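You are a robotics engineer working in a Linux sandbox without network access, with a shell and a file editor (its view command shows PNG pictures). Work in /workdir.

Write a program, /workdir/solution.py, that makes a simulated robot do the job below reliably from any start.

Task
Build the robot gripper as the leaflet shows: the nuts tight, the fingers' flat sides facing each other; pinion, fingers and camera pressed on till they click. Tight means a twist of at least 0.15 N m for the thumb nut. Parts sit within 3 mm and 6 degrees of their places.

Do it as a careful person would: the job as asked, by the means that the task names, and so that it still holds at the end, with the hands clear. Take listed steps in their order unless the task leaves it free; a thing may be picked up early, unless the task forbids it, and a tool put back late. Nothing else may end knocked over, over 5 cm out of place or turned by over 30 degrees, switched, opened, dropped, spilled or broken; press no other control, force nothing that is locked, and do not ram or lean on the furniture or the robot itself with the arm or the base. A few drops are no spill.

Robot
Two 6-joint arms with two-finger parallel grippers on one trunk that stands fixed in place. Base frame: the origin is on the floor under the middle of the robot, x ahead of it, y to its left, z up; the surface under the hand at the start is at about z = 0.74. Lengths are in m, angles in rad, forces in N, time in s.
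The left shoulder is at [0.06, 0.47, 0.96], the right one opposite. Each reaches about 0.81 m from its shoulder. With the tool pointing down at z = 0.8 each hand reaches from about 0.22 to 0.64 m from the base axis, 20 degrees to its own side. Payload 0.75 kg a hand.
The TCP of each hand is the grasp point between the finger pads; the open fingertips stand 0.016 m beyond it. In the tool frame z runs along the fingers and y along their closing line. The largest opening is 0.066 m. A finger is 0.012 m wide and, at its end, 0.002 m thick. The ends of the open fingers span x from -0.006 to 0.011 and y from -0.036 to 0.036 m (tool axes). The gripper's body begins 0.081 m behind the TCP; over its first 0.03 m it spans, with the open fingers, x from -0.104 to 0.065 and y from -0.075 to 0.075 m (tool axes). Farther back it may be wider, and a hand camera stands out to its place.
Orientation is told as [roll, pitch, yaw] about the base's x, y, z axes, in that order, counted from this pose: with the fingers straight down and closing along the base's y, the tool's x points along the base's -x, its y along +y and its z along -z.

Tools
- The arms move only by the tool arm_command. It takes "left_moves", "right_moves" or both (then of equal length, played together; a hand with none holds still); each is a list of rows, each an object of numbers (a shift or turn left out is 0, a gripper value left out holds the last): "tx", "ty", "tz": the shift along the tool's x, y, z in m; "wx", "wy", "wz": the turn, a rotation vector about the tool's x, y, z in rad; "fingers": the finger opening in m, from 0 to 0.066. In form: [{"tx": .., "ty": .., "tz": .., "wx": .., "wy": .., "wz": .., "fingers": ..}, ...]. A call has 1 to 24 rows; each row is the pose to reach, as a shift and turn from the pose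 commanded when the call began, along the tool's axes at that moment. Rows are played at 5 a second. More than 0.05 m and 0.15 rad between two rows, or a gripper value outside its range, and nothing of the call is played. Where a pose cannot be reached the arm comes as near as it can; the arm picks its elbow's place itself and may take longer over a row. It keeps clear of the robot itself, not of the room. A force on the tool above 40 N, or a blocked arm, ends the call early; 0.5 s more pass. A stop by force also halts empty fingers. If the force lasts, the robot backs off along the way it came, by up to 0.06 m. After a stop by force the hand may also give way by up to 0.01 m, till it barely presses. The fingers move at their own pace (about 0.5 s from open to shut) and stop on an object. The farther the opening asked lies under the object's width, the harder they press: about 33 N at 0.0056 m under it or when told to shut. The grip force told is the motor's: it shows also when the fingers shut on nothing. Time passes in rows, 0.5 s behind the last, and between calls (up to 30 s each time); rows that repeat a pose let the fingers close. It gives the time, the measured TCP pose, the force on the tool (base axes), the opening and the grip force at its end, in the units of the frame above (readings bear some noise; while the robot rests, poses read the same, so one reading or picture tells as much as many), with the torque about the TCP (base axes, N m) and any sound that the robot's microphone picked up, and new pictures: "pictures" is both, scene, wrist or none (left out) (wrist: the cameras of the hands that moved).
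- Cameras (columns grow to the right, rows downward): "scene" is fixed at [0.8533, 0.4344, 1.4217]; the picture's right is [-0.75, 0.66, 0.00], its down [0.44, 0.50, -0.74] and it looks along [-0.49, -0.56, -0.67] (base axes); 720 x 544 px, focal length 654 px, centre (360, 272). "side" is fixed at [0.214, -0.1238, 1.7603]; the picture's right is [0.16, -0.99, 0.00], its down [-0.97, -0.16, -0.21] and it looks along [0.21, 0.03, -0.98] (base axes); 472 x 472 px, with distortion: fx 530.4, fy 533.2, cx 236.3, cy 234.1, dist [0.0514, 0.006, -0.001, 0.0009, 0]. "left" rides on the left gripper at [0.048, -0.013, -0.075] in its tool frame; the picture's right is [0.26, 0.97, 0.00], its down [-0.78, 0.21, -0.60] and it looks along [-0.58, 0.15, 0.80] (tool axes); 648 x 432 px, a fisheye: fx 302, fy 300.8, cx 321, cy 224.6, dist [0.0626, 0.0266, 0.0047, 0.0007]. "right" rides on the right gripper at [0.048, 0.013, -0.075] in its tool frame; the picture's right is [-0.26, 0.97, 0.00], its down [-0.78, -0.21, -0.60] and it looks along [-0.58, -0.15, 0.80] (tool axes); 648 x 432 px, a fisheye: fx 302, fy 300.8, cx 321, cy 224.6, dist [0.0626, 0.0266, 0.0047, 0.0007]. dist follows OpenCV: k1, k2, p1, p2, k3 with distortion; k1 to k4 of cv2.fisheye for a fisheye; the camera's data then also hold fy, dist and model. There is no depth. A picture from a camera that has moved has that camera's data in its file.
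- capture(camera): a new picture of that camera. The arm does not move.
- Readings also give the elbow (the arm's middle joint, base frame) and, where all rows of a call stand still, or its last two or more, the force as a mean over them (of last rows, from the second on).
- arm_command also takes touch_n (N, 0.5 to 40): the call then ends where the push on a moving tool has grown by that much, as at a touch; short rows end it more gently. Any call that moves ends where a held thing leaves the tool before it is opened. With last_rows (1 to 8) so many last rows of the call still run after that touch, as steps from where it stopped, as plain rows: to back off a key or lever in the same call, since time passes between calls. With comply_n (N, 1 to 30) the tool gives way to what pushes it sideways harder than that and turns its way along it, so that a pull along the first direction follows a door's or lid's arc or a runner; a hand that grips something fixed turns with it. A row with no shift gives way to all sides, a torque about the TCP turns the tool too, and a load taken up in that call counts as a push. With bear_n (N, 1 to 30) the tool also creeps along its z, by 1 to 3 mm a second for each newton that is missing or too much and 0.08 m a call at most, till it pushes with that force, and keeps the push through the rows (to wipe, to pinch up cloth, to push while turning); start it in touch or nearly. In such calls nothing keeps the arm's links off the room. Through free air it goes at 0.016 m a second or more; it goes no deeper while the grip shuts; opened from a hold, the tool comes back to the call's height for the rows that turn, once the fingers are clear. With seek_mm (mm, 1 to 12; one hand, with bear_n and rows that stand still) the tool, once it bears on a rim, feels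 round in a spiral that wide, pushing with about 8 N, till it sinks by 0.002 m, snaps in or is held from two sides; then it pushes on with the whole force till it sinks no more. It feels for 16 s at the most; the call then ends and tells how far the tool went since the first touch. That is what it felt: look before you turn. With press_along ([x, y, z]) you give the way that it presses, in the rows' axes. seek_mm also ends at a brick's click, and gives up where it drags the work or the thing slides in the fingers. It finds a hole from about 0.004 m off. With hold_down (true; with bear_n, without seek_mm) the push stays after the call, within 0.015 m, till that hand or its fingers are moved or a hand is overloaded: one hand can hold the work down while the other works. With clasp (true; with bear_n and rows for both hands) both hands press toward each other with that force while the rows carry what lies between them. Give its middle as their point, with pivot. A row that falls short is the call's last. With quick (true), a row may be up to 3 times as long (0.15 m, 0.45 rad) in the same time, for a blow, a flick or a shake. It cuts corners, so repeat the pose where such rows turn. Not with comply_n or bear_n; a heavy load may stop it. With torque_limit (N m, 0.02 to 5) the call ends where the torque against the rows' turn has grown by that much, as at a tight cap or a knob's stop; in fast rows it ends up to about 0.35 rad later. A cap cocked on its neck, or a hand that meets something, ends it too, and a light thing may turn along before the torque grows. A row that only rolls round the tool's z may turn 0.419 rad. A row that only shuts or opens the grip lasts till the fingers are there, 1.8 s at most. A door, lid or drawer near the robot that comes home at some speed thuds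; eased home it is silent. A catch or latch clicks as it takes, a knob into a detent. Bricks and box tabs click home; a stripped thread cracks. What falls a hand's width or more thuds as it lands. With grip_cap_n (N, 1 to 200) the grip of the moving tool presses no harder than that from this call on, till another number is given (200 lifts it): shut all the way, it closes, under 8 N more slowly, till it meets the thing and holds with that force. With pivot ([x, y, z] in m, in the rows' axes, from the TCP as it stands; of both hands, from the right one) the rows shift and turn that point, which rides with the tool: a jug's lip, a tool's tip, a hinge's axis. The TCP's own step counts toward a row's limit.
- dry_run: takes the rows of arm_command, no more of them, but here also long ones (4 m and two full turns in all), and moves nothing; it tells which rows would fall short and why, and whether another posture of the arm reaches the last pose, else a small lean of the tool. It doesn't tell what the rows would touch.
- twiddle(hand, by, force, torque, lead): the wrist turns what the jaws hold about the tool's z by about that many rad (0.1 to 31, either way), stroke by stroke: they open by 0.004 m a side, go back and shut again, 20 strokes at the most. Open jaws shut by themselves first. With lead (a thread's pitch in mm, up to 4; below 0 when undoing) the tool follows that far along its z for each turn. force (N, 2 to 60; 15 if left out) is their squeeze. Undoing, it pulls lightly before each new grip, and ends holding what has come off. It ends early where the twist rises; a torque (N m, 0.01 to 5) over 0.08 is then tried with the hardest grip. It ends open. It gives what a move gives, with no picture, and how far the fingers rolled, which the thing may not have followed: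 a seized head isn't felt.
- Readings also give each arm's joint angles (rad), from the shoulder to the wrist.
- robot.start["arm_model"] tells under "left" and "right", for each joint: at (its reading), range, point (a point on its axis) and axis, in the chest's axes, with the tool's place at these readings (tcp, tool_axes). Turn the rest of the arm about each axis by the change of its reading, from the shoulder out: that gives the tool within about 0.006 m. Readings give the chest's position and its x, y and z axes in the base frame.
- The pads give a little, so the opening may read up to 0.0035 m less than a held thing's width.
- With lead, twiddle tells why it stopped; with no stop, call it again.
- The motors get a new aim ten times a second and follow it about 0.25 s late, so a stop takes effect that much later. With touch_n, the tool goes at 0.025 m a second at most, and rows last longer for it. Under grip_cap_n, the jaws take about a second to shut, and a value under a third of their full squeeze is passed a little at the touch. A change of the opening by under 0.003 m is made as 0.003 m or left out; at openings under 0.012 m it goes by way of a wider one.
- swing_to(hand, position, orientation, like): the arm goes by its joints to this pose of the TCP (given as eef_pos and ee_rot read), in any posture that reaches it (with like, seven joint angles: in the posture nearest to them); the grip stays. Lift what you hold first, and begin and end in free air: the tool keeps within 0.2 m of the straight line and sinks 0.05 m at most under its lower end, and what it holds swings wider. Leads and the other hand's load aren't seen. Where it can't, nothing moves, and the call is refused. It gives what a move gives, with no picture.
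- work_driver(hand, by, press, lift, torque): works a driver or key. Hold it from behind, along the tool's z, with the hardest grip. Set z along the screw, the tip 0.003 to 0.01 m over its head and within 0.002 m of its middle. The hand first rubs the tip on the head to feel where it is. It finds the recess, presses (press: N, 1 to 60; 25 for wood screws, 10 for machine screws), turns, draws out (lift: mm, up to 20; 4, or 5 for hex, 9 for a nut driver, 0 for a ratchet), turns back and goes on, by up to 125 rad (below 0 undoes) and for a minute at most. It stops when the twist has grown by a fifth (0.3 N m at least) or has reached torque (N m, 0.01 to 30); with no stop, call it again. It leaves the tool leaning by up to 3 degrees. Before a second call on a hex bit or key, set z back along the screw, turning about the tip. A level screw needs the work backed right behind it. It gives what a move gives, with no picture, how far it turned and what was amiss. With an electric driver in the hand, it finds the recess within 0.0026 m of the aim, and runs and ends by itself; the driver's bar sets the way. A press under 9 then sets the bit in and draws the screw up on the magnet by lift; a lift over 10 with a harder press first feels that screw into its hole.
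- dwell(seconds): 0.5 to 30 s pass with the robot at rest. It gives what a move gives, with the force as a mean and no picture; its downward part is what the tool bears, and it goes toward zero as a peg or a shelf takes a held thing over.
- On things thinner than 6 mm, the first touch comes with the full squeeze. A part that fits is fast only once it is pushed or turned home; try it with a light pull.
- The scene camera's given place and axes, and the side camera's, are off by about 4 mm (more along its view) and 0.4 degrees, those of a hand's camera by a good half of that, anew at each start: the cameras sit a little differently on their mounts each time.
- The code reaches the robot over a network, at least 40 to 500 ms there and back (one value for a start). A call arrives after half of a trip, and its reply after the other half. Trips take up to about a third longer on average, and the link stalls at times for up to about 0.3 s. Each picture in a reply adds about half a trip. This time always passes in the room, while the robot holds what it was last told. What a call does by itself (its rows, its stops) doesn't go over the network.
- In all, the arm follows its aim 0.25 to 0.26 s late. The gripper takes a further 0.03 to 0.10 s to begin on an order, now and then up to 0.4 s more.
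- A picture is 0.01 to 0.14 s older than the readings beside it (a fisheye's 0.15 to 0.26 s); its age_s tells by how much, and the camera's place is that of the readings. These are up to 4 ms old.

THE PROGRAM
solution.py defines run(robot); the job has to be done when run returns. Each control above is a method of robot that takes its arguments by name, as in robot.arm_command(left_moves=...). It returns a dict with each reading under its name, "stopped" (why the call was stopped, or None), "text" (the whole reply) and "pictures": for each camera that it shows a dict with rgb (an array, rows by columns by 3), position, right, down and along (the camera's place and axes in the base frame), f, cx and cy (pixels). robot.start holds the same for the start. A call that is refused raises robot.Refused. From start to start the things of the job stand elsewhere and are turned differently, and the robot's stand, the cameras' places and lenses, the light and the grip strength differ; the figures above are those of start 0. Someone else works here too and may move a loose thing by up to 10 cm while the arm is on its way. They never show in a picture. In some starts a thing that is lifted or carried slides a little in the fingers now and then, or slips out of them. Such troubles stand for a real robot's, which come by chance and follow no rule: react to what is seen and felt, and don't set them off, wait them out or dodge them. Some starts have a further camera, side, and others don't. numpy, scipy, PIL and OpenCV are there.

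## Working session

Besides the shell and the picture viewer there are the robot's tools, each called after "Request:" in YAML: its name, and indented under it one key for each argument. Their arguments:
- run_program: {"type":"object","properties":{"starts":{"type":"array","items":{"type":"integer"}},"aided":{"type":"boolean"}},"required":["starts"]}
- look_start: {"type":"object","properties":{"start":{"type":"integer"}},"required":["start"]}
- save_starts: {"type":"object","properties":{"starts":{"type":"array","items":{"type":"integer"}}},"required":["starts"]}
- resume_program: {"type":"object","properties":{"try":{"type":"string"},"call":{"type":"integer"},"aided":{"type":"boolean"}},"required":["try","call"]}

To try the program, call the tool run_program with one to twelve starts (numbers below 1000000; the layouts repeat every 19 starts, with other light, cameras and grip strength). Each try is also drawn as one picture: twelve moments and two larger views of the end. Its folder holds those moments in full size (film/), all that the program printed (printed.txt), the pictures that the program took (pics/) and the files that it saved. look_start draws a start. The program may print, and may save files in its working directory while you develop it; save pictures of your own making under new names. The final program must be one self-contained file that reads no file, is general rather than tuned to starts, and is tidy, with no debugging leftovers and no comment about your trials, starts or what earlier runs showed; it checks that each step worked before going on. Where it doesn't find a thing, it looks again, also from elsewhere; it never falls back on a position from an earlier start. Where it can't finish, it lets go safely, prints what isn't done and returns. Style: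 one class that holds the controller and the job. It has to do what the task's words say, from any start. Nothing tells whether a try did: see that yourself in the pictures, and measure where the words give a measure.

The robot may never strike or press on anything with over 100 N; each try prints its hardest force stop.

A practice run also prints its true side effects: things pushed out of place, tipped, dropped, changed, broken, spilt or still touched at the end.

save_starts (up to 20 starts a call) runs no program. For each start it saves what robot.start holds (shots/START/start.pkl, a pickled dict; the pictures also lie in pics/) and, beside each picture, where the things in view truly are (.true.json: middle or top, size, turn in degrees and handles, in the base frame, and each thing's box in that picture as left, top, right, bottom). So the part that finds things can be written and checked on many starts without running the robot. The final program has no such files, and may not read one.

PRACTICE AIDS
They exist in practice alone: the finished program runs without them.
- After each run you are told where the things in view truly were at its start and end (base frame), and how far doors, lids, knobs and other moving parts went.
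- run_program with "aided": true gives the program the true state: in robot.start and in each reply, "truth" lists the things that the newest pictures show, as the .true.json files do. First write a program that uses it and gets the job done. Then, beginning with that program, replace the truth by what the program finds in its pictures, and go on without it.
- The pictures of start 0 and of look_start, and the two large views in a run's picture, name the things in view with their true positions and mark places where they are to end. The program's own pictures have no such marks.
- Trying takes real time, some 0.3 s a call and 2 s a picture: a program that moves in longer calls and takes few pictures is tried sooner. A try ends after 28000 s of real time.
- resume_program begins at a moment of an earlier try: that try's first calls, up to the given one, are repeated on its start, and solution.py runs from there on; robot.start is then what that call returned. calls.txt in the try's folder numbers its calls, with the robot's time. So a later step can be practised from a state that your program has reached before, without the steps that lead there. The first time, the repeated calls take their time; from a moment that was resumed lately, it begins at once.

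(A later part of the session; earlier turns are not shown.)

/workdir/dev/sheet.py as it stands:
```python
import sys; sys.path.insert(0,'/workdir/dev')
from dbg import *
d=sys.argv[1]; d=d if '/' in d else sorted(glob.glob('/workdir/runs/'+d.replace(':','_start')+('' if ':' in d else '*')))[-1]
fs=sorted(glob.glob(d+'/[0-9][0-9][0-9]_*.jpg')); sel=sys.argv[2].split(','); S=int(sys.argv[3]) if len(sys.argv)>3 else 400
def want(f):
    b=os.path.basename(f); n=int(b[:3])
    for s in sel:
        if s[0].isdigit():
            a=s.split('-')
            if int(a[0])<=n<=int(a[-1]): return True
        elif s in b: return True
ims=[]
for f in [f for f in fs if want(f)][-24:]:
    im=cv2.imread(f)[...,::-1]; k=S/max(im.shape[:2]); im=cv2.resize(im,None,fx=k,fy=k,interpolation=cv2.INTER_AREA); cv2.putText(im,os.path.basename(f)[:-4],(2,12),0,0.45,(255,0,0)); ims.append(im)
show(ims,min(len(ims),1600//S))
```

```bash
cd /workdir; cat src/i_fit.py
```

```text
from h_hand import *


class Fitter(Handler):

    # ------------------------------------------------------------ watching the work

    def on_slider(self, slider):
        """The fitted parts that ride on one of the racks, or for 0 those that are fixed on the base."""
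        return [step.part for step in self.steps if step.part and step.slider == slider]

    def assembly(self, *without):
        """The base and the fitted parts, with their poses in the base's axes."""
        return [(self.base_shape, np.eye(4))] + [(step.part.kind.shape, step.part.place) for step in self.steps
                                                 if step.part and not any(step.part is part for part in without)]

    def held(self, view, base):
        """What the hand of a view holds, with its pose in the base's axes."""
        load = view.arm.load
        return [(load.kind.shape, inverse(base) @ view.tool @ load.hold)] if load else []

    def set_place(self, part, offset):
        part.place = shift(offset) @ part.goal
        part.pose = self.base @ part.place

    def sight_assembly(self, view, guess):
        """The pose of the base by a picture of it and of the parts that are fixed on it; the guess if too little shows."""
        sliding = self.on_slider(-1) + self.on_slider(1)
        others = [(shape, guess @ N) for shape, N in self.held(view, guess) + [(part.kind.shape, part.place) for part in sliding]]
        bodies, sights = self.assembly(*sliding), [(view, view.camera)]
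        found = fit(bodies, guess, sights, np.repeat([0.002, 0.01], 3), (5, 4, 3, 2, 1.5, 1, 1), None, others)
        if found.support < 0.45 and found.count > 50:
            for start in [self.base] + [shift(0.003 * way) @ guess for way in (X, -X, Y, -Y, UP)]:
                other = fit(bodies, start, sights, np.repeat([0.003, 0.03], 3), (7, 5, 3, 2, 1.5, 1, 1), None, others)
                found = max(found, other, key=lambda item: item.support)
        self.note('assembly', view, found, guess)
        return found.pose if found.support > 0.3 and found.count > 50 else guess

    def keep_up_with(self, seen):
        """Take the base to be where it is seen, if that shows that the mat has been pushed aside."""
        way = (seen - self.base)[:3, 3] * (1, 1, 0)
        if np.linalg.norm(way) > 3 * MM:
            self.base = pose(rot_z(np.arctan2(seen[1, 0], seen[0, 0])), self.base[:3, 3] + way)
            self.note('log', 'REBASE', way * 1e3)
            for step in self.steps:
                if step.part:
                    step.part.pose = self.base @ step.part.place

    def slid_by(self, slider):
        """How far along the track a rack is known to be from its place."""
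        return sum((part.place - part.goal)[1, 3] for part in self.on_slider(slider)[:1])

    def sight_slider(self, view, base, slider):
        """The displacement of a rack, with what is on it, from its place; None if the picture does not show it."""
        group, camera, ys = self.on_slider(slider), inverse(base) @ view.camera, slider * np.arange(-13, 11) * MM
        bodies, others = [(part.kind.shape, part.goal) for part in group], self.assembly(*group) + self.held(view, base)
        patch = make_patch(view, camera, move(group[0].goal, group[0].kind.shape.middle), 0.048, 100)
        counts, sums = colour_fills(patch, [[(shape, shift(Y * y) @ N) for shape, N in bodies] for y in ys], others)
        best = np.argmax(sums - 1.5 * np.abs(ys - self.slid_by(slider)) / MM)
        found = fit(bodies, shift(Y * ys[best]), [(view, camera)], (0.0004, 0.0015, 0.0004, 0.004, 0.008, 0.01),
                    (3, 2, 1.5, 1, 1), None, others)
        self.note('slider', view, base, slider, found, bodies, ys[best], counts[best], sums[best])
        if sums[best] < 30 + 0.25 * counts[best]:
            return None
        for part in group:
            self.set_place(part, Y * (move(found.pose, PEG * (1, slider, 1))[1] - PEG[1] * slider))
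        return found.pose

    def sight_part(self, view, base, part):
        """By a picture: whether a fitted part is there at all, and whether it sits where it should."""
        shape, camera, others = part.kind.shape, inverse(base) @ view.camera, self.assembly(part)
        found = fit([(shape, np.eye(4))], part.place, [(view, camera)], np.repeat([0.002, 0.03], 3), (5, 4, 3, 2, 1.5, 1, 1),
                    None, others)
        patch = make_patch(view, camera, move(found.pose, shape.middle), 1.1 * shape.radius, 64)
        (count,), (total,) = colour_fills(patch, [[(shape, found.pose)]], others)
        off = np.linalg.norm(move(found.pose, shape.middle) - move(part.place, shape.middle))
        there = found.support + 0.4 * total / (count + 30) > 0.5 and found.count > 30
        self.note('placed', view, part, found, base, total / (count + 30))
        return there, there and off < 3 * MM and unlike(part.kind, found.pose, part.place) < 0.1 + 0.1 * part.kind.round

    def check_part(self, part, views, strictly=True):
        """Tell by these views, and if they leave doubt by further ones, whether a fitted part is on its place."""
        for k in range(3):
            if k == len(views):
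                views.append(self.close_view(part, views))
            base = self.sight_assembly(views[k], self.base)
            for slider in filter(self.on_slider, (-1, 1)):
                self.sight_slider(views[k], base, slider)
            if self.sight_part(views[k], base, part)[strictly]:
                return True
        return False

    def confirm(self, step, views):
        """Count a fitted part as loose again if it is not seen on its place."""
        part = step.part
        if not self.check_part(part, views, not part.kind.clicks and step.name not in ('nut', 'pad') and step.doubts < 2):
            part.step, step.part, step.done = None, None, False
            step.doubts += 1
            raise Trouble(f'the {step.name} is not on its place')

    def observe(self, arm, job):
        """From the last picture: how far the held part is from its goal, in the base's axes."""
        view = self.hand_view(arm)
        self.check_hold(arm, view)
        job.base = self.sight_assembly(view, job.base)
        if job.step.slider and self.on_slider(job.step.slider):
            seen, mouth = self.sight_slider(view, job.base, job.step.slider), job.place[:3, 3] + UP * job.step.depth
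            way = Y * self.slid_by(job.step.slider) if seen is None else move(seen, mouth) - mouth
            job.goal = shift(way * (1, 1, 0)) @ job.place
        return self.misplacement(arm, job)

    def misplacement(self, arm, job):
        at = inverse(job.base) @ arm.tool @ arm.load.hold
        return np.r_[at[:3, 3] - job.goal[:3, 3], turn_vector(at[:3, :3] @ job.goal[:3, :3].T)]

    # ------------------------------------------------------------ fitting a part

    def joints_for(self, arm, job, offset):
        """The joint angles that put the held part at an offset from its goal, by what was learnt so far."""
        M = shift(offset) @ job.goal
        return backward(arm.shoulder, self.base @ nudged(M, job.bias, M[:3, 3]) @ inverse(arm.load.hold))

    def push(self, arm, force):
        """The lead of the joints that makes the hand press its part down with a force."""
        return -force * jacobian(arm.shoulder, arm.q, (arm.tool @ arm.load.hold)[:3, 3])[2] / STIFFNESS

    def land(self, arm, job, aside, high, low, in_air=False):
        """Hop to one height over the goal and come down to another, each joint always from the same side; learn from it."""
        top, end = (self.joints_for(arm, job, np.r_[aside, height]) for height in (high, low))
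        if top[2] < 0.2 or not np.isfinite(strain(arm, end)) and not job.landings:
            raise Trouble(f'the {job.step.name} cannot reach its place as it is held')
        (sag, friction), level = leads(arm, end), np.array([1, 0, 0, 1, 0, 1])
        drag = friction * np.where(level, 1, np.sign(end - top))
        rise = backward(arm.shoulder, shift((0, 0, max(0, high - self.misplacement(arm, job)[2]))) @ arm.tool)
        aims = [rise + sag - drag * (1 - level)] * 2 + [top + sag - drag * (1 + level)]
        n = int((high - low) / 0.002) + 1
        aims += [top + (end - top) * k / n + sag + drag * (1 - 3 * level * max(0, 1 - k / 3)) for k in range(1, n + 1)]
        meant, hold = shift(np.r_[aside, low]) @ job.goal, arm.load.hold
        self.drive(arm, aims + aims[-1:], pictures='wrist')
        off = self.observe(arm, job)
        at = inverse(job.base) @ arm.tool @ hold
        error = np.r_[(at - meant)[:2, 3], np.clip((at - meant)[2, 3], -0.005, 0.005) * in_air,
                      turn_vector(at[:3, :3] @ meant[:3, :3].T)]
        limit = np.repeat([0.008, 0.06], 3)
        job.bias = np.clip(job.bias - error * max(0.35, 0.8 / (1 + job.landings / 2)), -limit, limit)
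        job.landings += 1
        self.note('try', job, off, arm, aside)
        return off

    def approach(self, arm, job):
        """Bring the held part just over its goal; gives how far it is from that goal."""
        depth, at_goal = job.step.depth, self.base @ job.goal @ inverse(arm.load.hold)
        self.travel(arm, shift((0, 0, depth + 0.018)) @ at_goal, rest=1, pictures='wrist')
        self.observe(arm, job)
        self.keep_up_with(job.base)
        for _ in range(3):
            off = self.land(arm, job, (0, 0), depth + 0.015, depth + 0.007, True)
            if abs(off[2] - depth - 0.007) < 0.005 or job.step.name == 'nut':
                break
        return off

    def likely_spots(self, misses):
        """Where to try next, beside where the goal is seen: the likeliest spot that the misses so far leave."""
        steps = np.linspace(-2.5, 2.5, 21) * MM
        grid = np.stack(np.meshgrid(steps, steps), -1)
        chance = np.exp(-0.5 * (grid ** 2).sum(-1) / (0.7 * MM) ** 2)
        for miss in misses:
            chance *= 1 - 0.7 * np.exp(-0.5 * ((grid - miss) ** 2).sum(-1) / (0.45 * MM) ** 2)
        return grid.reshape(-1, 2)[cv2.GaussianBlur(chance, (0, 0), 2).argmax()]

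    def engage(self, arm, job):
        """Set the part down on its place again and again till it goes in, and let it sink; gives the height left."""
        depth = job.step.depth
        while job.landings < 20 and (job.landings < 4 or self.has_room(arm, job)):
            off = self.land(arm, job, self.likely_spots(job.misses), depth + 0.007, depth - 0.006)
            left, aside = off[2], np.hypot(*off[:2])
            if self.has_clicked(job):
                return 0
            job.misses.append(off[:2])
            if job.step.name == 'pad' and left > depth + 0.002:
                self.learn_from_rim(arm, job, left)
            if left < depth - 0.0022 and aside < job.kind.play:
                left = self.sink(arm, job, left)
                if left < off[2] - 0.003 or left < job.kind.drop + 0.003 or self.has_clicked(job):
                    return left
            if left < depth - 0.0012 and aside < job.kind.snug:
                return left
        raise Trouble(f'the {job.step.name} does not go on')

    def learn_from_rim(self, arm, job, height):
        """A part that stands on the rim of its place is at the rim's height; put its distance from the camera right by that."""
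        sight = unit(move(arm.load.hold, job.kind.shape.middle) - arm.mount[:3, 3])
        excess = np.clip(height - job.step.depth + 0.5 * MM, -0.005, 0.005)
        arm.load.hold = shift(sight * excess / max(0.6, -arm.tool[2, :3] @ sight)) @ arm.load.hold
        job.misses = []

    def has_room(self, arm, job):
        """Whether the fingers, as they now hold the part, can follow it all the way to its place."""
        tool = self.base @ shift(UP * job.kind.drop) @ job.goal @ inverse(arm.load.hold)
        return self.clearance(arm, tool, arm.load.width, self.obstacles(), False) > -1.5 * MM

    def has_clicked(self, job):
        return job.kind.clicks and 'snap' in self.sounds

    def sink(self, arm, job, height):
        """Lower a part that has gone in till it meets something; gives the height left."""
        start, whole = arm.tool, height - job.kind.drop + (0 if job.kind.drop else 0.003)
        stages = max(1, int(np.ceil(whole / 0.007)))
        for k in range(stages):
            a, b = (shift(-UP * max(whole, 0) * i / stages) @ start for i in (k, k + 1))
            self.follow(arm, self.straight(arm, a, b, 0.002), rest=1)
            if arm.tool[2, 3] - b[2, 3] > 0.0045:
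                break
        self.note('sink', job, arm, height - start[2, 3] + arm.tool[2, 3])
        return height - start[2, 3] + arm.tool[2, 3]

    def press(self, arm, job, left):
        """Press the part home, harder stage by stage till it clicks if it is one that does; tells whether it is home."""
        start, lead = arm.tool, self.lag(arm) - leads(arm, arm.q)[0]
        for force in job.kind.forces:
            if self.has_clicked(job) or arm.force[2] > 32 or (start - arm.tool)[2, 3] > max(left, 0) + 0.004 + job.kind.snug:
                break
            q = backward(arm.shoulder, shift(UP * (arm.tool - start)[2, 3]) @ start)
            before, lead = lead, self.push(arm, force)
            stopped = self.send(arm, [q + leads(arm, q)[0] + before + (lead - before) * share for share in (0.4, 0.7, 1, 1)])
            self.note('press', job, arm, force, (arm.tool - start)[2, 3])
            if stopped or force > 20 and left - (start - arm.tool)[2, 3] > job.step.depth - 0.003 > 0.005:
                break
        self.relax(arm, pictures='wrist')
        if job.kind.clicks:
            return self.has_clicked(job)
        off = self.observe(arm, job)
        self.note('home', job, off, arm)
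        if job.kind.snug and off[2] > job.step.depth / 2:
            self.learn_from_rim(arm, job, off[2])
            return False
        return np.hypot(*off[:2]) < job.kind.play and (job.kind.snug or -0.004 < off[2] < job.kind.drop + 0.0035)

    def fit_part(self, step):
        arm, goal = self.fetch(step)
        arm.load.job = Rec(step=step, kind=arm.load.kind, base=self.base, place=goal, goal=goal, bias=np.r_[UP * 0.0015, 0, 0, 0],
                           landings=0, misses=[], caught=False)
        self.note('fetched', step, arm, arm.load.job)
        self.finish_part(arm, arm.load.job)

    def finish_part(self, arm, job):
        self.sounds = ''
        if job.step.name == 'nut':
            return self.start_nut(arm, job)
        self.approach(arm, job)
        if not any(self.press(arm, job, self.engage(arm, job)) for _ in range(5 if job.kind.snug else 3)):
            raise Trouble(f'the {job.step.name} does not go home')
        self.leave(arm, job)
        self.glide(arm, self.raised(arm, arm.tool, 0.02), fingers=WIDEST, rest=1, pictures='wrist')
        self.confirm(job.step, [self.hand_view(arm)])

    def leave(self, arm, job):
        """Let go of a part that is on its place."""
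        part, step = arm.load.part, job.step
        gap = next((gap for gap in (0.005, 0.003) if self.clearance(
            arm, arm.tool, min(WIDEST, arm.load.width + 2 * gap), self.obstacles(), False) > MM), 0.002)
        offset = Y * self.slid_by(step.slider) + UP * NUT_RUN * (step.name == 'nut')
        part.step, step.part, part.goal = step, part, job.place
        try:
            self.let_go(arm, gap)
        finally:
            self.set_place(part, offset)

    # ------------------------------------------------------------ the racks' places along the track

    def straddle(self, point, opening):
        """The arm, and its tool's pose, whose fingers stand best to both sides of a point along the track."""
        options, things = [], self.obstacles()
        for arm, yaw, tilt in itertools.product(self.arms, (0, np.pi), (0, 0.15, -0.15, 0.3, -0.3, 0.45, -0.45, 0.6, -0.6)):
            R = rot_z(yaw) @ DOWN @ rot_y(tilt)
            tool = self.base @ pose(R, point - R @ PADS)
            cost = strain(arm, backward(arm.shoulder, np.array([tool, shift(UP * 0.05) @ tool]))).max() + 2 * tilt ** 2
            options.append((cost + 0.1 * arm.parked, arm, tool))
        for cost, arm, tool in sorted(options, key=lambda option: option[0]):
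            if np.isfinite(cost) and self.clearance(arm, tool, opening, things) > 0.5 * MM:
                return arm, tool
        raise Trouble('no hand has room to shift the rack')

    def align_slider(self, slider, play):
        """Bring a rack back to its place along the track, between the closing fingers of an empty hand."""
        width = 0.018 if len(self.on_slider(slider)) > 1 else 0.0096
        for _ in range(6):
            y = self.slid_by(slider)
            if abs(y) < play:
                return
            left = y - np.clip(y, -0.007, 0.007)
            target, opening = PEG * (1, slider, 1) + Y * left, width + 2 * (abs(y - left) + 0.004)
            arm, tool = self.straddle(target, opening)
            view = self.look_from(arm, tool @ shift((0, 0, -0.025)), fingers=opening)
            base = self.sight_assembly(view, self.base)
            self.sight_slider(view, base, slider)
            if abs(self.slid_by(slider) - y) > 0.0015 or abs(self.slid_by(slider)) < play:
                continue
            if not self.come_down(arm, shift(move(base, target) - move(self.base, target)) @ tool):
                raise Trouble('the hand met something beside the rack')
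            for _ in range(3):
                base = self.sight_assembly(self.look_again(arm), base)
                aside = (move(inverse(base) @ arm.tool, PADS) - target)[1]
                if abs(aside) < 0.6 * MM:
                    break
                self.glide(arm, shift(-aside * base[:3, 1]) @ arm.tool, rest=1)
            self.work_fingers(arm, width)
            self.note('nudge', arm, y, aside)
            self.work_fingers(arm, opening)
            for part in self.on_slider(slider):
                self.set_place(part, Y * left)
            self.glide(arm, arm.tool @ shift((0, 0, -0.025)), rest=1, pictures='wrist')
            view = self.hand_view(arm)
            self.sight_slider(view, self.sight_assembly(view, base), slider)
        if abs(self.slid_by(slider)) > play + MM:
            raise Trouble('a rack does not stay on its place')
```

```bash
cd /workdir; cat > /tmp/nutstat.py <<'E'
import glob,re,numpy as np
rows=[]
for f in sorted(glob.glob('runs/03[5-9]_*/log.txt')+glob.glob('runs/04[02]_*/log.txt')):
    L=open(f).read().split('\n')
    for i,l in enumerate(L):
        m=re.search(r'STROKE (\w+) tilt (\d+) (\S+) of (\d+) turns (\S+) True',l)
        if m:
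            P=[]
            for k in L[i+1:i+25]:
                if 'PLACED nut' in k:
                    v=re.findall(r'\[([^\]]*)\]',k)[1]; P.append([float(x) for x in v.split()]+[float(re.search(r'sup (\S+)',k).group(1))])
                if 'DONE' in k or 'TROUBLE' in k: break
            cr=[float(re.search(r'twist (\S+)',k).group(1)) for k in L[i-8:i] if 'creep' in k]
            rows.append((f.split('/')[1],l.split(']')[0],float(m.group(5)),int(m.group(2)),P,cr,k[-40:]))
T=np.array([r[2] for r in rows]); print(len(T),np.percentile(T,[0,1,2,5,25,50,75,95,99,100]))
Z=np.array([r[4][-1][2] for r in rows if r[4]]); print(np.percentile(Z,[0,1,2,5,25,50,75,95,99,100]))
for r in rows:
    if r[2]<5.6 or r[2]>7.3 or (r[4] and abs(r[4][-1][2])>1.2): print(r)
E
python /tmp/nutstat.py; python dev/sheet.py 042:91 142-153 400
```

```text
183 [1.61   5.2876 5.98   6.031  6.105  6.15   6.21   6.309  6.398  6.5   ]
[-0.8   -0.518 -0.336 -0.09   0.4    0.7    1.     1.59   2.618  7.8  ]
('035_start1', '[544 1606', 6.1, 0, [[-0.5, -0.3, 1.5, 0.79]], [0.27], '[547 1610] DONE 9 nut cpu 216 mem 237')
('035_start13', '[307 969', 6.02, 21, [[-1.1, -1.0, 1.3, 0.75]], [0.16, 0.16, 0.25, 0.33], '[310 974] DONE 7 nut cpu 162 mem 241')
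('035_start4', '[355 968', 6.04, 21, [[-0.7, 1.1, 1.3, 0.77]], [0.26, 0.22, 0.45], '[358 972] DONE 8 nut cpu 138 mem 239')
('035_start5', '[269 809', 1.61, 29, [[0.5, 0.6, -1.0, 0.26], [0.2, -1.4, -0.8, 0.3], [-0.2, -0.5, 7.8, 0.68]], [-0.05, -0.12, 0.26], '5 830] TROUBLE the nut has not come down')
('037_start24', '[307 876', 6.03, 20, [[-1.0, -1.2, 1.6, 0.79]], [0.32], '[310 880] DONE 7 nut cpu 97 mem 261')
('037_start24', '[372 1079', 6.12, 0, [[0.0, 0.5, 1.3, 0.78]], [0.26, 0.31], '[375 1083] DONE 8 nut cpu 105 mem 261')
('037_start26', '[336 963', 6.15, 0, [[0.3, 0.6, 2.7, 0.7]], [0.14, 0.2, 0.2, 0.21, 0.27], '[339 968] DONE 8 nut cpu 105 mem 238')
('037_start31', '[305 969', 6.13, 20, [[-1.5, 0.3, 1.3, 0.77]], [0.26, 0.24, 0.37], '[308 975] DONE 7 nut cpu 83 mem 244')
('037_start34', '[365 969', 6.28, 20, [[-1.1, -1.1, 1.6, 0.77]], [0.25, 0.29], '[376 988] DONE 8 nut cpu 85 mem 254')
('037_start35', '[319 888', 6.04, 12, [[-0.9, -1.1, 1.7, 0.78]], [0.2, 0.21, 0.27], '[322 893] DONE 7 nut cpu 83 mem 240')
('037_start35', '[388 1106', 6.12, 0, [[-0.1, 0.7, 1.8, 0.77]], [0.24, 0.29], '[391 1110] DONE 8 nut cpu 94 mem 240')
('037_start37', '[253 695', 6.18, 20, [[-1.5, 0.7, 1.7, 0.78]], [0.2, 0.28], '[268 721] DONE 7 nut cpu 81 mem 263')
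('040_start50', '[288 818', 5.99, 20, [[-1.4, -0.1, 1.4, 0.81]], [0.22, 0.17, 0.23, 0.3], '[291 822] DONE 7 nut cpu 130 mem 247')
('040_start58', '[274 741', 6.04, 11, [[-1.1, 0.0, 1.6, 0.75]], [0.12, 0.12, 0.19, 0.22, 0.24, 0.23, 0.27], '[279 753] DONE 7 nut cpu 113 mem 240')
('040_start59', '[342 968', 6.08, 0, [[0.1, 0.5, 1.5, 0.73]], [0.2, 0.27], '[345 971] DONE 8 nut cpu 138 mem 246')
('040_start59', '[440 1207', 6.17, 12, [[-1.0, 0.5, 1.4, 0.78]], [0.34], '[443 1211] DONE 9 nut cpu 150 mem 246')
('040_start60', '[368 1005', 6.24, 0, [[0.5, -0.2, 1.4, 0.79]], [0.16, 0.11, 0.06, -0.01, -0.05, 0.09, 0.19, 0.29], '[371 1009] DONE 8 nut cpu 127 mem 237')
('040_start62', '[344 1054', 6.38, 21, [[-1.2, 0.2, 1.3, 0.76]], [0.25, 0.32], '[347 1058] DONE 7 nut cpu 151 mem 261')
('040_start65', '[322 962', 6.26, 20, [[-1.2, -0.8, 1.4, 0.77]], [0.13, 0.21, 0.18, 0.32], '[325 967] DONE 7 nut cpu 140 mem 238')
('042_start103', '[312 854', 6.28, 20, [[-1.2, -0.7, 1.3, 0.82]], [0.2, 0.32], '[315 859] DONE 7 nut cpu 99 mem 258')
('042_start76', '[408 1116', 6.2, 0, [[0.2, -0.6, 1.3, 0.77]], [0.27], '[417 1134] DONE 8 nut cpu 130 mem 250')
('042_start78', '[446 1226', 6.17, 12, [[-0.8, 0.5, 1.4, 0.77]], [0.32], '[457 1243] DONE 9 nut cpu 99 mem 240')
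('042_start84', '[314 870', 6.19, 20, [[-0.9, -1.0, 1.3, 0.79]], [0.19, 0.28], '[317 874] DONE 7 nut cpu 109 mem 246')
('042_start86', '[290 838', 6.3, 20, [[-1.0, 0.9, 1.6, 0.78]], [0.24, 0.45], '[293 843] DONE 7 nut cpu 70 mem 244')
('042_start91', '[375 990', 3.09, 19, [[-1.1, 0.1, 2.6, 0.76]], [0.09, 0.08, 0.23, 0.31], '[378 994] DONE 8 nut cpu 101 mem 236')
```

View /workdir/tmp/a.png

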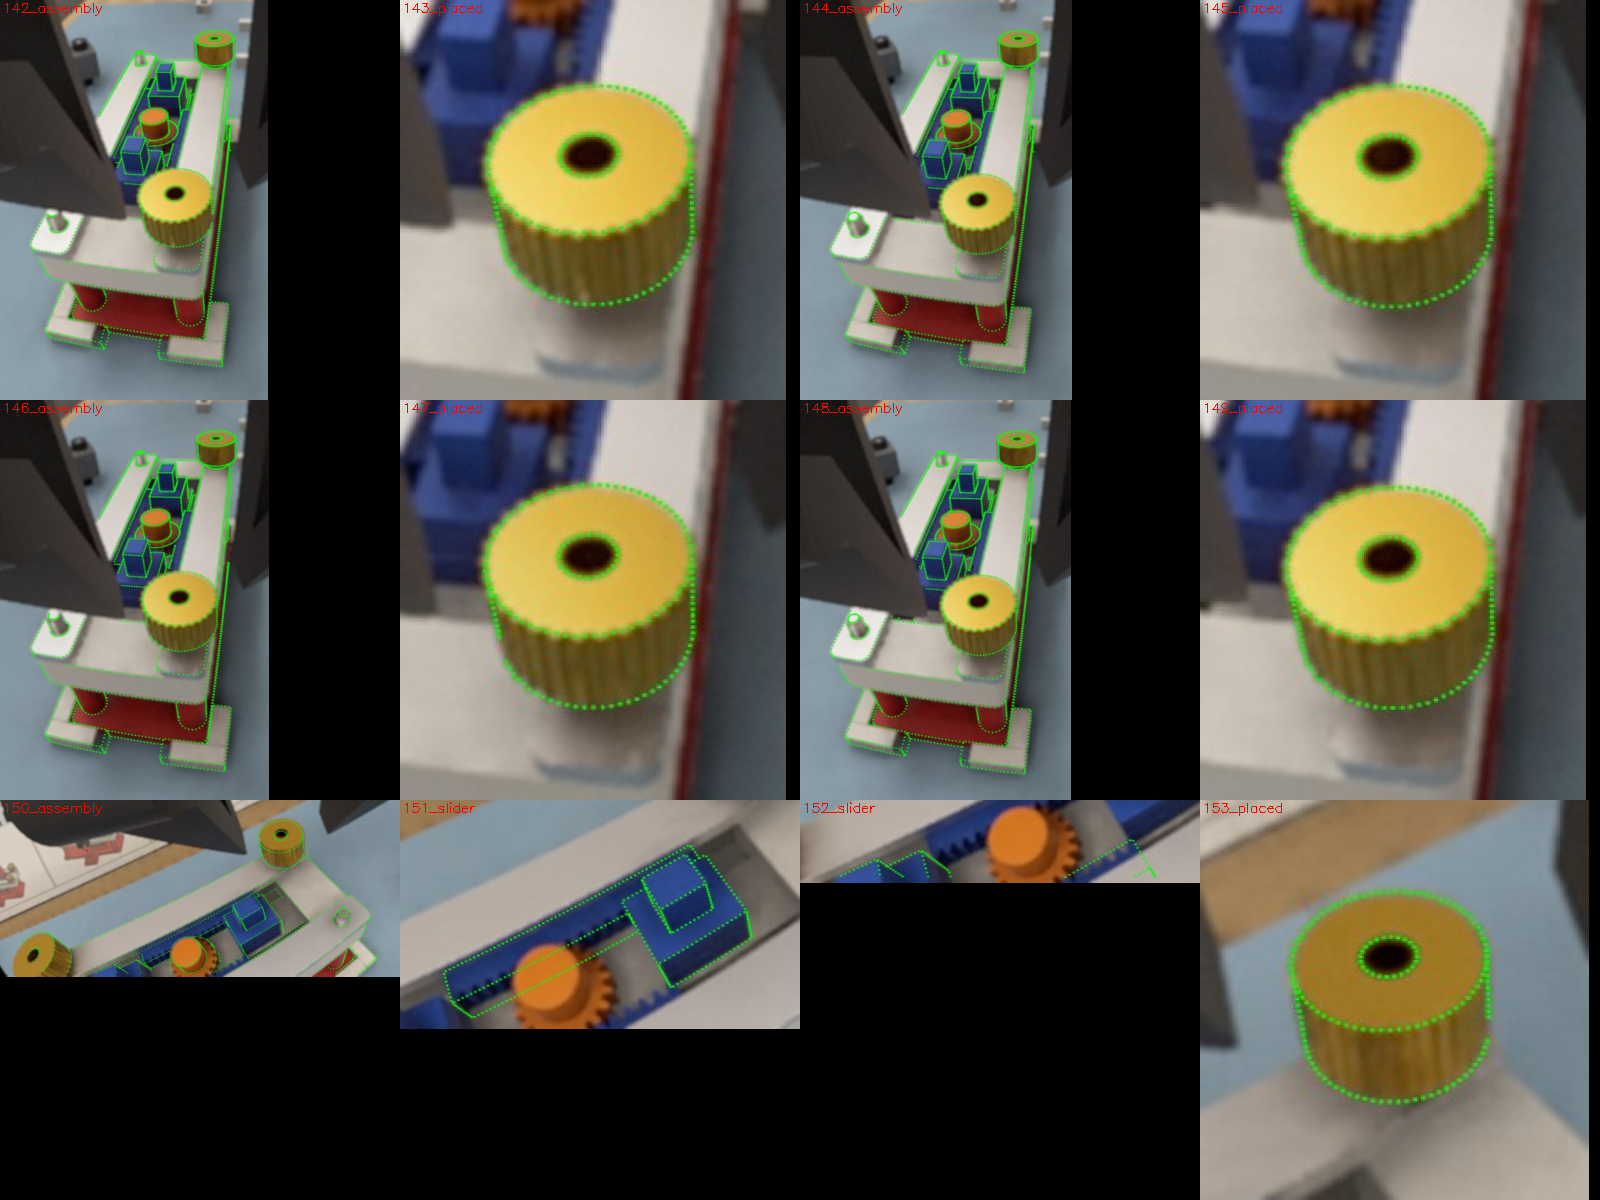

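```bash
cd /workdir; cat src/e_core.py | sed -n 1,260p
```

```text
from d_kit import *


class Trouble(Exception):
    """A step did not work out and has to be taken again."""


class Core:

    def __init__(self, robot):
        self.robot = robot
        self.kit = make_kit()
        self.base_shape, self.base_red = base_shape()
        self.fixtures = fixture_shapes()
        self.base = None
        self.parts = []
        self.sounds, self.trouble = '', None
        self.decoys = []
        self.rng = np.random.default_rng(0)
        self.steps = steps_of_leaflet()
        start, self.arms = robot.start, []
        for name, side in (('right', -1), ('left', 1)):
            read = read_pose(start, name)
            self.arms.append(Rec(
                name=name, side=side, aim=read, anchored=False, zero=np.zeros(6), load=None, parked=False, gain=np.ones(3, np.float32),
                shoulder=np.add(start['chest position'], start['arm_model'][name]['point'][1]),
                mount=inverse(read) @ place_of(start['pictures'][name]), lens=lens_of(start['pictures'][name]),
                picture_size=np.shape(start['pictures'][name]['rgb'])[:2]))
        self.take_readings(start)

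    # ------------------------------------------------------------ moving

    def take_readings(self, reply):
        self.reply = reply
        for arm in self.arms:
            arm.read = read_pose(reply, arm.name)
            arm.q = backward(arm.shoulder, arm.read) + arm.zero
            arm.tool = forward(arm.shoulder, arm.q)
            arm.opening = reply[arm.name + '_opening']
            arm.force = np.array(reply[arm.name + '_ft_force'])

    def anchor(self, arm):
        """Tell the arm to rest where it is; after that its commanded pose is known exactly."""
        aim = forward(arm.shoulder, arm.q - arm.zero + leads(arm, arm.q)[0])
        angles = Rotation.from_matrix(aim[:3, :3] @ DOWN.T).as_euler('xyz')
        try:
            self.take_readings(self.robot.swing_to(hand=arm.name, position=aim[:3, 3].tolist(), orientation=angles.tolist(),
                                                   like=self.reply[arm.name + '_joint angles']))
            arm.anchored = not self.reply['stopped']
        except self.robot.Refused:
            arm.anchored = False
        arm.aim = aim if arm.anchored else arm.read
        self.note('anchor', arm)

    def lag(self, arm):
        """How far each joint's command lies ahead of the joint."""
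        return backward(arm.shoulder, arm.aim) + arm.zero - arm.q

    def send(self, arm, aims, fingers=None, **options):
        """Command these joint angles, one a row, drawn in where the arm would get too straight; gives the reason for a stop."""
        aims = np.array(aims) - arm.zero
        too_straight = np.maximum(0, np.maximum(0.26 - aims[:, 2], 2 * (aims[:, 1] + 0.16)))
        aims += too_straight[:, None] * (0, -0.5, 1, 0, -0.5, 0)
        poses = [arm.aim]
        for M in forward(arm.shoulder, aims):
            last, step = poses[-1], twist_of(inverse(poses[-1]) @ M)
            n = int(max(np.linalg.norm(step[:3]) / 0.048, np.linalg.norm(step[3:]) / 0.145)) + 1
            poses += [last @ twist(step * i / n) for i in range(1, n)] + [M]
        del poses[0]
        while poses:
            back = inverse(arm.aim)
            chunk = list(itertools.takewhile(lambda M: angle_of(back @ M) < 3, poses[:24]))
            del poses[:len(chunk)]
            rows = [dict(zip(('tx', 'ty', 'tz', 'wx', 'wy', 'wz'), map(float, twist_of(back @ M)))) for M in chunk]
            if fingers is not None:
                rows[0]['fingers'] = float(np.clip(fingers, 0, WIDEST))
            wanted = {key: value for key, value in options.items() if not poses or key != 'pictures'}
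            self.take_readings(self.robot.arm_command(**{arm.name + '_moves': rows}, **wanted))
            self.sounds += self.reply['text']
            arm.aim = chunk[-1]
            stopped = self.reply['stopped'] or ('a row fell short' if 'short by' in self.reply['text'] else None)
            if stopped:
                self.anchor(arm)
            if arm.load and arm.opening < 0.3 * arm.load.width:
                self.lose_load(arm)
            if stopped:
                return stopped
        return None

    def lose_load(self, arm):
        name, arm.load = arm.load.kind.name, None
        raise Trouble(f'the {name} slipped out of the fingers')

    def drive(self, arm, aims, **options):
        """Command joint angles on a move that should run to its end."""
        stopped = self.send(arm, aims, **options)
        if stopped:
            raise Trouble(f'the {arm.name} arm was stopped: {stopped}')

    def aims_along(self, arm, path, rest=0):
        """The commands that take the joints through a path, leading each by what friction and sag hold it back."""
        q, (sag, friction), aims = arm.q, leads(arm, arm.q), []
        drag = np.clip(self.lag(arm) - sag, -friction, friction)
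        for goal in path:
            sag, friction = leads(arm, goal)
            drag = drag + (friction * np.sign(goal - q) - drag) * np.minimum(1, np.abs(goal - q) / 0.002)
            aims.append(goal + sag + drag)
            q = goal
        return aims + aims[-1:] * rest

    def follow(self, arm, path, rest=0, **options):
        self.drive(arm, self.aims_along(arm, path, rest), **options)

    def relax(self, arm, **options):
        """Take all push off the hand."""
        self.drive(arm, [arm.q + leads(arm, arm.q)[0]] * 2, **options)

    def straight(self, arm, start, goal, pace):
        """Joint angles along a straight line of the tool, at most pace metres apart."""
        way, spin = goal[:3, 3] - start[:3, 3], turn_vector(goal[:3, :3] @ start[:3, :3].T)
        n = max(2, int(max(np.linalg.norm(way), np.linalg.norm(spin) * 0.2) / pace) + 1)
        poses = [pose(turn(spin * s) @ start[:3, :3], start[:3, 3] + way * s) for s in np.arange(1, n + 1) / n]
        return list(backward(arm.shoulder, np.array(poses)))

    def glide(self, arm, goal, pace=0.008, **options):
        self.follow(arm, self.straight(arm, arm.tool, goal, pace), **options)

    def work_fingers(self, arm, opening, **options):
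        """Open or shut the fingers while the arm stays as it is commanded."""
        self.drive(arm, [arm.q + self.lag(arm)], fingers=opening, **options)

    def raised(self, arm, tool, height):
        """A tool pose lifted by a height, and drawn in as far as the arm's reach asks."""
        wrist = tool[:3, 3] - HAND * tool[:3, 2] - arm.shoulder
        reach = np.clip(np.linalg.norm(wrist), 0.597, 0.5992)
        out = min(np.hypot(*wrist[:2]), np.sqrt(reach ** 2 - (wrist[2] + height) ** 2))
        return shift(np.r_[unit(wrist[:2]) * out - wrist[:2], height]) @ tool

    def sweep(self, arm, a, b):
        """Joint angles on a gently starting and ending move between two postures."""
        share = np.linspace(0, 1, 41)
        poses = forward(arm.shoulder, a + (b - a) * share[:, None])
        steps = [max(np.linalg.norm(B[:3, 3] - A[:3, 3]) / 0.04, angle_of(A[:3, :3].T @ B[:3, :3]) / 0.135)
                 for A, B in zip(poses, poses[1:])]
        length = np.r_[0, np.cumsum(steps) + 1e-9 * np.arange(1, 41)]
        n = int(length[-1]) + 3
        paces = np.minimum(1, 0.4 * np.minimum(np.arange(1, n + 1), np.arange(n, 0, -1)))
        return [a + (b - a) * s for s in np.interp(np.cumsum(paces) / paces.sum() * length[-1], length, share)]

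    def travel(self, arm, goal, fingers=None, rest=0, **options):
        """Bring the tool to a pose by the lowest way that clears everything."""
        if not arm.parked:
            self.make_room(arm)
        if not arm.anchored:
            self.anchor(arm)
        things, opening = self.obstacles(), arm.opening if fingers is None else fingers
        ends = [self.clearance(arm, M, opening, things) for M in (arm.tool, goal)]
        for height in (0, 0.015, 0.03, 0.05, 0.07, 0.1, 0.13, 0.17):
            level = min(arm.tool[2, 3], goal[2, 3]) + height
            above = [self.raised(arm, M, max(level - M[2, 3], min(height, 0.03) * (gap < 0.012)))
                     for M, gap in zip((arm.tool, goal), ends)]
            middle = self.sweep(arm, *backward(arm.shoulder, np.array(above)))
            checked = np.vstack([middle, (np.array(middle[1:]) + middle[:-1]) / 2])
            if all(self.clearance(arm, M, opening, things) > 0.011 for M in forward(arm.shoulder, checked)):
                break
        rise, sink = [self.straight(arm, A, B, 0.02) if abs(A[2, 3] - B[2, 3]) > MM else []
                      for A, B in ((arm.tool, above[0]), (above[1], goal))]
        self.follow(arm, rise + middle + sink, rest, fingers=fingers, **options)

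    def make_room(self, arm):
        """Park the other arm at its own side."""
        for other in self.arms:
            if other is not arm and not other.parked:
                self.park(other)

    def park(self, arm):
        arm.parked = True
        self.travel(arm, pose(DOWN, arm.shoulder + (0.26, -0.04 * arm.side, 0.02)))

    def use(self, arm):
        self.make_room(arm)
        arm.parked = False
        return arm

    # ------------------------------------------------------------ what is in the way

    def obstacles(self, without=None):
        things = [(part.kind.shape, part.pose) for part in self.parts if part is not without]
        fixed = (self.base_shape, self.fixtures.rails, self.fixtures.socket, self.fixtures.pegs)
        return things + [(shape, self.base) for shape in fixed if self.base is not None]

    def floor_under(self, points):
        """The height of the mat, or beside it of the table, under points."""
        if self.base is None:
            return np.full(np.shape(points)[:-1], MAT_TOP)
        local = (np.asarray(points)[..., :2] - self.base[:2, 3]) @ self.base[:2, :2]
        on_mat = ((local > MAT_LOW) & (local < MAT_HIGH)).all(-1)
        return self.base[2, 3] - MAT_THICKNESS * ~on_mat

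    def room_above_table(self, shape, M):
        """How far a shape stays from the table and the mat, from the robot's own bench and from the leaflet."""
        points = move(M, shape.corners)
        bench = (points - self.arms[0].shoulder - BENCH_EDGE)[:, ::2].max(1).min()
        if self.base is None:
            return min(bench, points[:, 2].min() - MAT_TOP)
        M = inverse(self.base) @ M
        points = move(M, shape.corners)
        if points[:, 2].min() < 0.02 and ((points[:, :2] < MAT_LOW) | (points[:, :2] > MAT_HIGH)).any():
            points = np.vstack([points, move(M, shape.points)])
        beside = np.maximum(MAT_LOW - points[:, :2], points[:, :2] - MAT_HIGH).max(1)
        ground = np.clip(beside, points[:, 2], points[:, 2] + MAT_THICKNESS)
        return min(bench, ground.min(), before_leaflet(points).min())

    def clearance(self, arm, tool, opening, things, loaded=True, dip=0):
        """The least distance of the hand, and of what it holds, from the table and from these things."""
        bodies = [(JAW, tool @ N) for N in jaw_poses(opening)] + [(PALM, tool)]
        if loaded and arm.load:
            bodies.append((arm.load.kind.shape, tool @ arm.load.hold))
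        least = min(0.02, *(self.room_above_table(shape, M) + dip for shape, M in bodies))
        spheres = np.array([[*move(B, b.middle), b.radius] for b, B in things]).reshape(-1, 4)
        for a, A in bodies:
            middles = (spheres[:, :3] - A[:3, 3]) @ A[:3, :3]
            apart = np.linalg.norm(middles - np.clip(middles, a.low, a.high), axis=1) - spheres[:, 3]
            for k in np.flatnonzero(apart < least):
                least = min(least, distance_between(a, A, *things[k], max(least, MM)))
        return least

    # ------------------------------------------------------------ looking

    def hand_view(self, arm, picture=None):
        """The hand camera's picture, with its true place, its colours balanced and the fingers masked."""
        view = make_view(picture or self.reply['pictures'][arm.name])
        view.arm, view.read, view.opening = arm, arm.read, arm.opening
        self.settle_view(view)
        self.balance(view, arm.gain)
        arm.gain = view.gain
        return view

    def settle_view(self, view):
        arm = view.arm
        view.tool = forward(arm.shoulder, backward(arm.shoulder, view.read) + arm.zero)
        view.camera = view.tool @ arm.mount
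        view.covers = [(JAW, inverse(arm.mount) @ N, 0.7 * MM) for N in jaw_poses(view.opening)]

    def balance(self, view, fallback):
        """Scale the colours so that the mat has its usual one."""
        view.gain = fallback
        if self.base is not None:
            grid = np.stack([*np.meshgrid(*np.linspace(MAT_LOW, MAT_HIGH, 50).T), np.zeros((50, 50))], -1)
            rgb, free = self.pixels_at(view, move(self.base, grid))
            rgb = rgb[free & (rgb.min(-1) > 50) & (rgb[..., 2] > 1.03 * rgb[..., 0]) & (rgb[..., 2] < 2 * rgb[..., 0])]
            if len(rgb) > 30:
                view.gain = MAT_COLOUR / np.median(rgb, axis=0)

    def pixels_at(self, view, grid):
        """The picture's colours at a grid of points, and which of them are in sight."""
        points = move(inverse(view.camera), grid)
        px, free = in_picture(view, points)
        for shape, N, margin in view.covers:
            back = inverse(N)
```

```bash
cd /workdir; grep -E "anchor|down |shut|MOVE|TROUBLE" runs/042_start91/log.txt | awk '{n=substr($1,2)+0; if(n<312) print}' | cut -c1-130; awk '$1<312' runs/042_start91/calls.log | grep -E "\[|swing" | cut -c1-260
```

```text
[1 1] anchor right True [-1 -1  3  0 -3  0]
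[3 5] anchor left True [ 0  1 -1  0  0  0]
[32 116] MOVE servo left final [22, 22] elbow [np.float64(1.18), np.float64(0.7)] w 24 [ 0.  0. 23.]
[35 127] down [-0.4  0.8  0.3 -0.1  0.1 -0.2]
[36 128] shut left [-0.5  0.6  0.9 -0.1  0.1 -0.2] open 22.9 of 24.0 32.8
[49 156] MOVE track left final [15, 15] elbow [np.float64(1.71), np.float64(0.72)] w 60 [  0. -20.   8.]
[51 164] down [-0.5  0.1 -0.6  0.  -0.  -0.1]
[52 166] shut left [-0.3 -0.2 -0.2  0.  -0.   0. ] open 58.9 of 60.0 32.9
[68 201] MOVE pinion left final [15, 15] elbow [np.float64(1.39), np.float64(0.66)] w 13 [-0.  -0.  15.5]
[70 207] down [ 0.   0.3 -0.1  0.   0.1  0.2]
[71 208] shut left [-0.1  0.6  1.4  0.2  0.1  0.3] open 11.3 of 13.0 33.3
[85 237] MOVE rack right final [21, 8] elbow [np.float64(0.8), np.float64(0.57)] w 20 [ 0. 10. 13.]
[88 248] down [ 0.4 -1.1  3.6  0.1  0.5  0. ]
[90 251] down [-0.3  1.  -2.8  0.1 -0.1 -0.1]
[92 254] down [ 0.3 -0.3 -0.7  0.2  0.1 -0.1]
[93 255] shut right [ 0.4 -0.6 -0.3  0.1  0.1 -0.1] open 19.1 of 20.0 32.6
[106 282] MOVE rack left final [2, 15] elbow [np.float64(1.06), np.float64(0.73)] w 20 [ 0. 10. 13.]
[110 295] down [ 1.8 -0.2  0.8 -0.2  0.3  0.1]
[112 298] down [ 0.4 -0.1  0.5 -0.2  0.3 -0.4]
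[113 299] shut left [-0.1  0.4  0.6 -0.2  0.2 -0.4] open 19.2 of 20.0 33.0
[125 322] MOVE keeper left final [23, 23] elbow [np.float64(0.76), np.float64(0.59)] w 15 [0.  0.  3.5]
[127 330] down [-0.2  1.1 -1.4 -0.1  0.  -0.3]
[128 331] shut left [-0.4  0.6  0.4 -0.1  0.1 -0.2] open 13.8 of 15.0 33.4
[139 357] MOVE keeper left final [15, 15] elbow [np.float64(0.99), np.float64(0.72)] w 15 [0.  0.  3.5]
[141 363] down [-1.1  0.4  1.2 -0.1  0.1 -0.2]
[142 364] shut left [-0.1 -0.1  1.   0.   0.3 -0.3] open 13.8 of 15.0 33.6
[153 390] MOVE nut right down [22, 22] elbow [np.float64(0.74), np.float64(0.87)] w 22 [ 0. -0. 10.]
[155 398] down [-0.5  1.3  0.6 -0.1 -0.3  0.1]
[156 399] shut right [-2.   0.1  1.2 -0.1 -0.4 -0. ] open 20.6 of 21.5 32.9
[162 412] MOVE nut left final [7, 8] elbow [np.float64(1.34), np.float64(0.64)] w 22 [ 0. -0. 10.]
[165 426] down [ 0.5 -0.2  0.9  0.2 -0.2  0.2]
[166 428] shut left [-1.1 -0.3  1.3  0.  -0.1 -0.1] open 20.6 of 21.5 33.2
[169 434] anchor left True [ 0  2  4  0 -3 -1]
[169 434] TROUBLE the nut slipped out of the fingers
[186 487] MOVE nut left final [7, 8] elbow [np.float64(0.8), np.float64(0.57)] w 22 [ 0. -0. 10.]
[188 500] down [ 1.8 -1.4 -1.5  0.2  0.4  0. ]
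[190 503] down [-0.5  0.1  1.1  0.1  0.1 -0.1]
[191 504] shut left [-0.5  0.2  1.3  0.1  0.1 -0.1] open 20.8 of 21.5 33.3
[193 507] anchor left True [ 0  2  1  1 -6 -3]
[193 507] TROUBLE the nut slipped out of the fingers
[211 563] MOVE nut left final [6, 8] elbow [np.float64(0.69), np.float64(0.64)] w 22 [-0. -0. 10.]
[214 580] down [ 0.4  0.7 -0.1 -0.1 -0.2  0.1]
[215 581] shut left [ 0.5  0.5  0.2  0.  -0.2  0.1] open 20.2 of 21.5 32.7
[226 610] down [ 1.2 -0.1 -0.7 -0.1  0.1 -0. ]
[294 796] anchor left True [ 0  0  0 -1  0  3]
[300 808] MOVE nut right final [7, 8] elbow [np.float64(1.26), np.float64(0.66)] w 22 [ 0.  0. 10.]
[302 816] down [-1.4 -3.5  5.6  0.2  0.1  0.3]
[304 820] down [ 0.6 -1.2  2.6  0.2  0.3  0. ]
[306 823] down [ 0.1 -0.7  1.8  0.2  0.2  0.5]
[307 824] shut right [-1.7 -0.5  1.8 -0.  -0.2  0.4] open 20.8 of 21.5 32.7
1 1.2 swing_to 
3 5.0 swing_to 
5 0.0 capture ['taken']
80 229.8 arm_command ['heard: snap']
168 432.9 arm_command ['stopped in row 10 (left hand): the held thing left the tool; the commanded pose is now the measured one']
169 433.7 swing_to 
192 505.9 arm_command ['stopped in row 5 (left hand): the held thing left the tool; the commanded pose is now the measured one']
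193 506.7 swing_to 
293 794.8 arm_command ['stopped in row 14 (left hand): the torque grew by the amount asked; the commanded pose is now the measured one']
294 795.6 swing_to 
```

```bash
cd /workdir; cat > /tmp/desync.py <<'E'
import glob,re,numpy as np,collections
S=collections.defaultdict(list)
for f in sorted(glob.glob('runs/03[7-9]_*/log.txt')+glob.glob('runs/04[02]_*/log.txt')):
    n={'left':0,'right':0}; first={'left':True,'right':True}; cur=None
    for l in open(f):
        m=re.search(r'anchor (\w+)',l)
        if m:
            a=m.group(1); o='left' if a=='right' else 'right'
            n[a]=0
            if not first[a]: n[o]+=1
            first[a]=False
        m=re.search(r'MOVE \w+ (\w+)',l)
        if m: cur=m.group(1); fresh=True
        m=re.search(r'\] down \[([^\]]*)\]',l)
        if m and cur and fresh:
            fresh=False; v=np.array(m.group(1).split(),float); S[min(n[cur],3)].append(v[:3])
for k in sorted(S):
    A=np.array(S[k]); print(k,len(A),'mean',A.mean(0).round(2),'rms',np.sqrt((A**2).mean(0)).round(2),'p90',np.percentile(np.linalg.norm(A,axis=1),[50,90,100]).round(1))
E
python /tmp/desync.py; sed -n 165,172p runs/042_start91/calls.txt | cut -c1-300
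```

```text
0 684 mean [ 0.11  0.03 -0.03] rms [0.77 0.73 0.96] p90 [1.1 2.1 6.3]
1 69 mean [-0.41 -0.02 -0.06] rms [1.29 1.36 1.29] p90 [1.9 3.2 4.2]
2 16 mean [-0.19 -0.27  0.48] rms [1.55 1.56 2.4 ] p90 [2.1 5.  7.4]
3 13 mean [0.62 0.05 0.88] rms [2.28 2.29 1.98] p90 [3.1 6.5 7.2]
165 426.5 s arm_command
166 427.5 s arm_command
167 429.2 s arm_command
168 432.9 s arm_command
169 433.7 s swing_to
170 434.7 s arm_command
171 436.2 s arm_command
172 440.2 s arm_command
```

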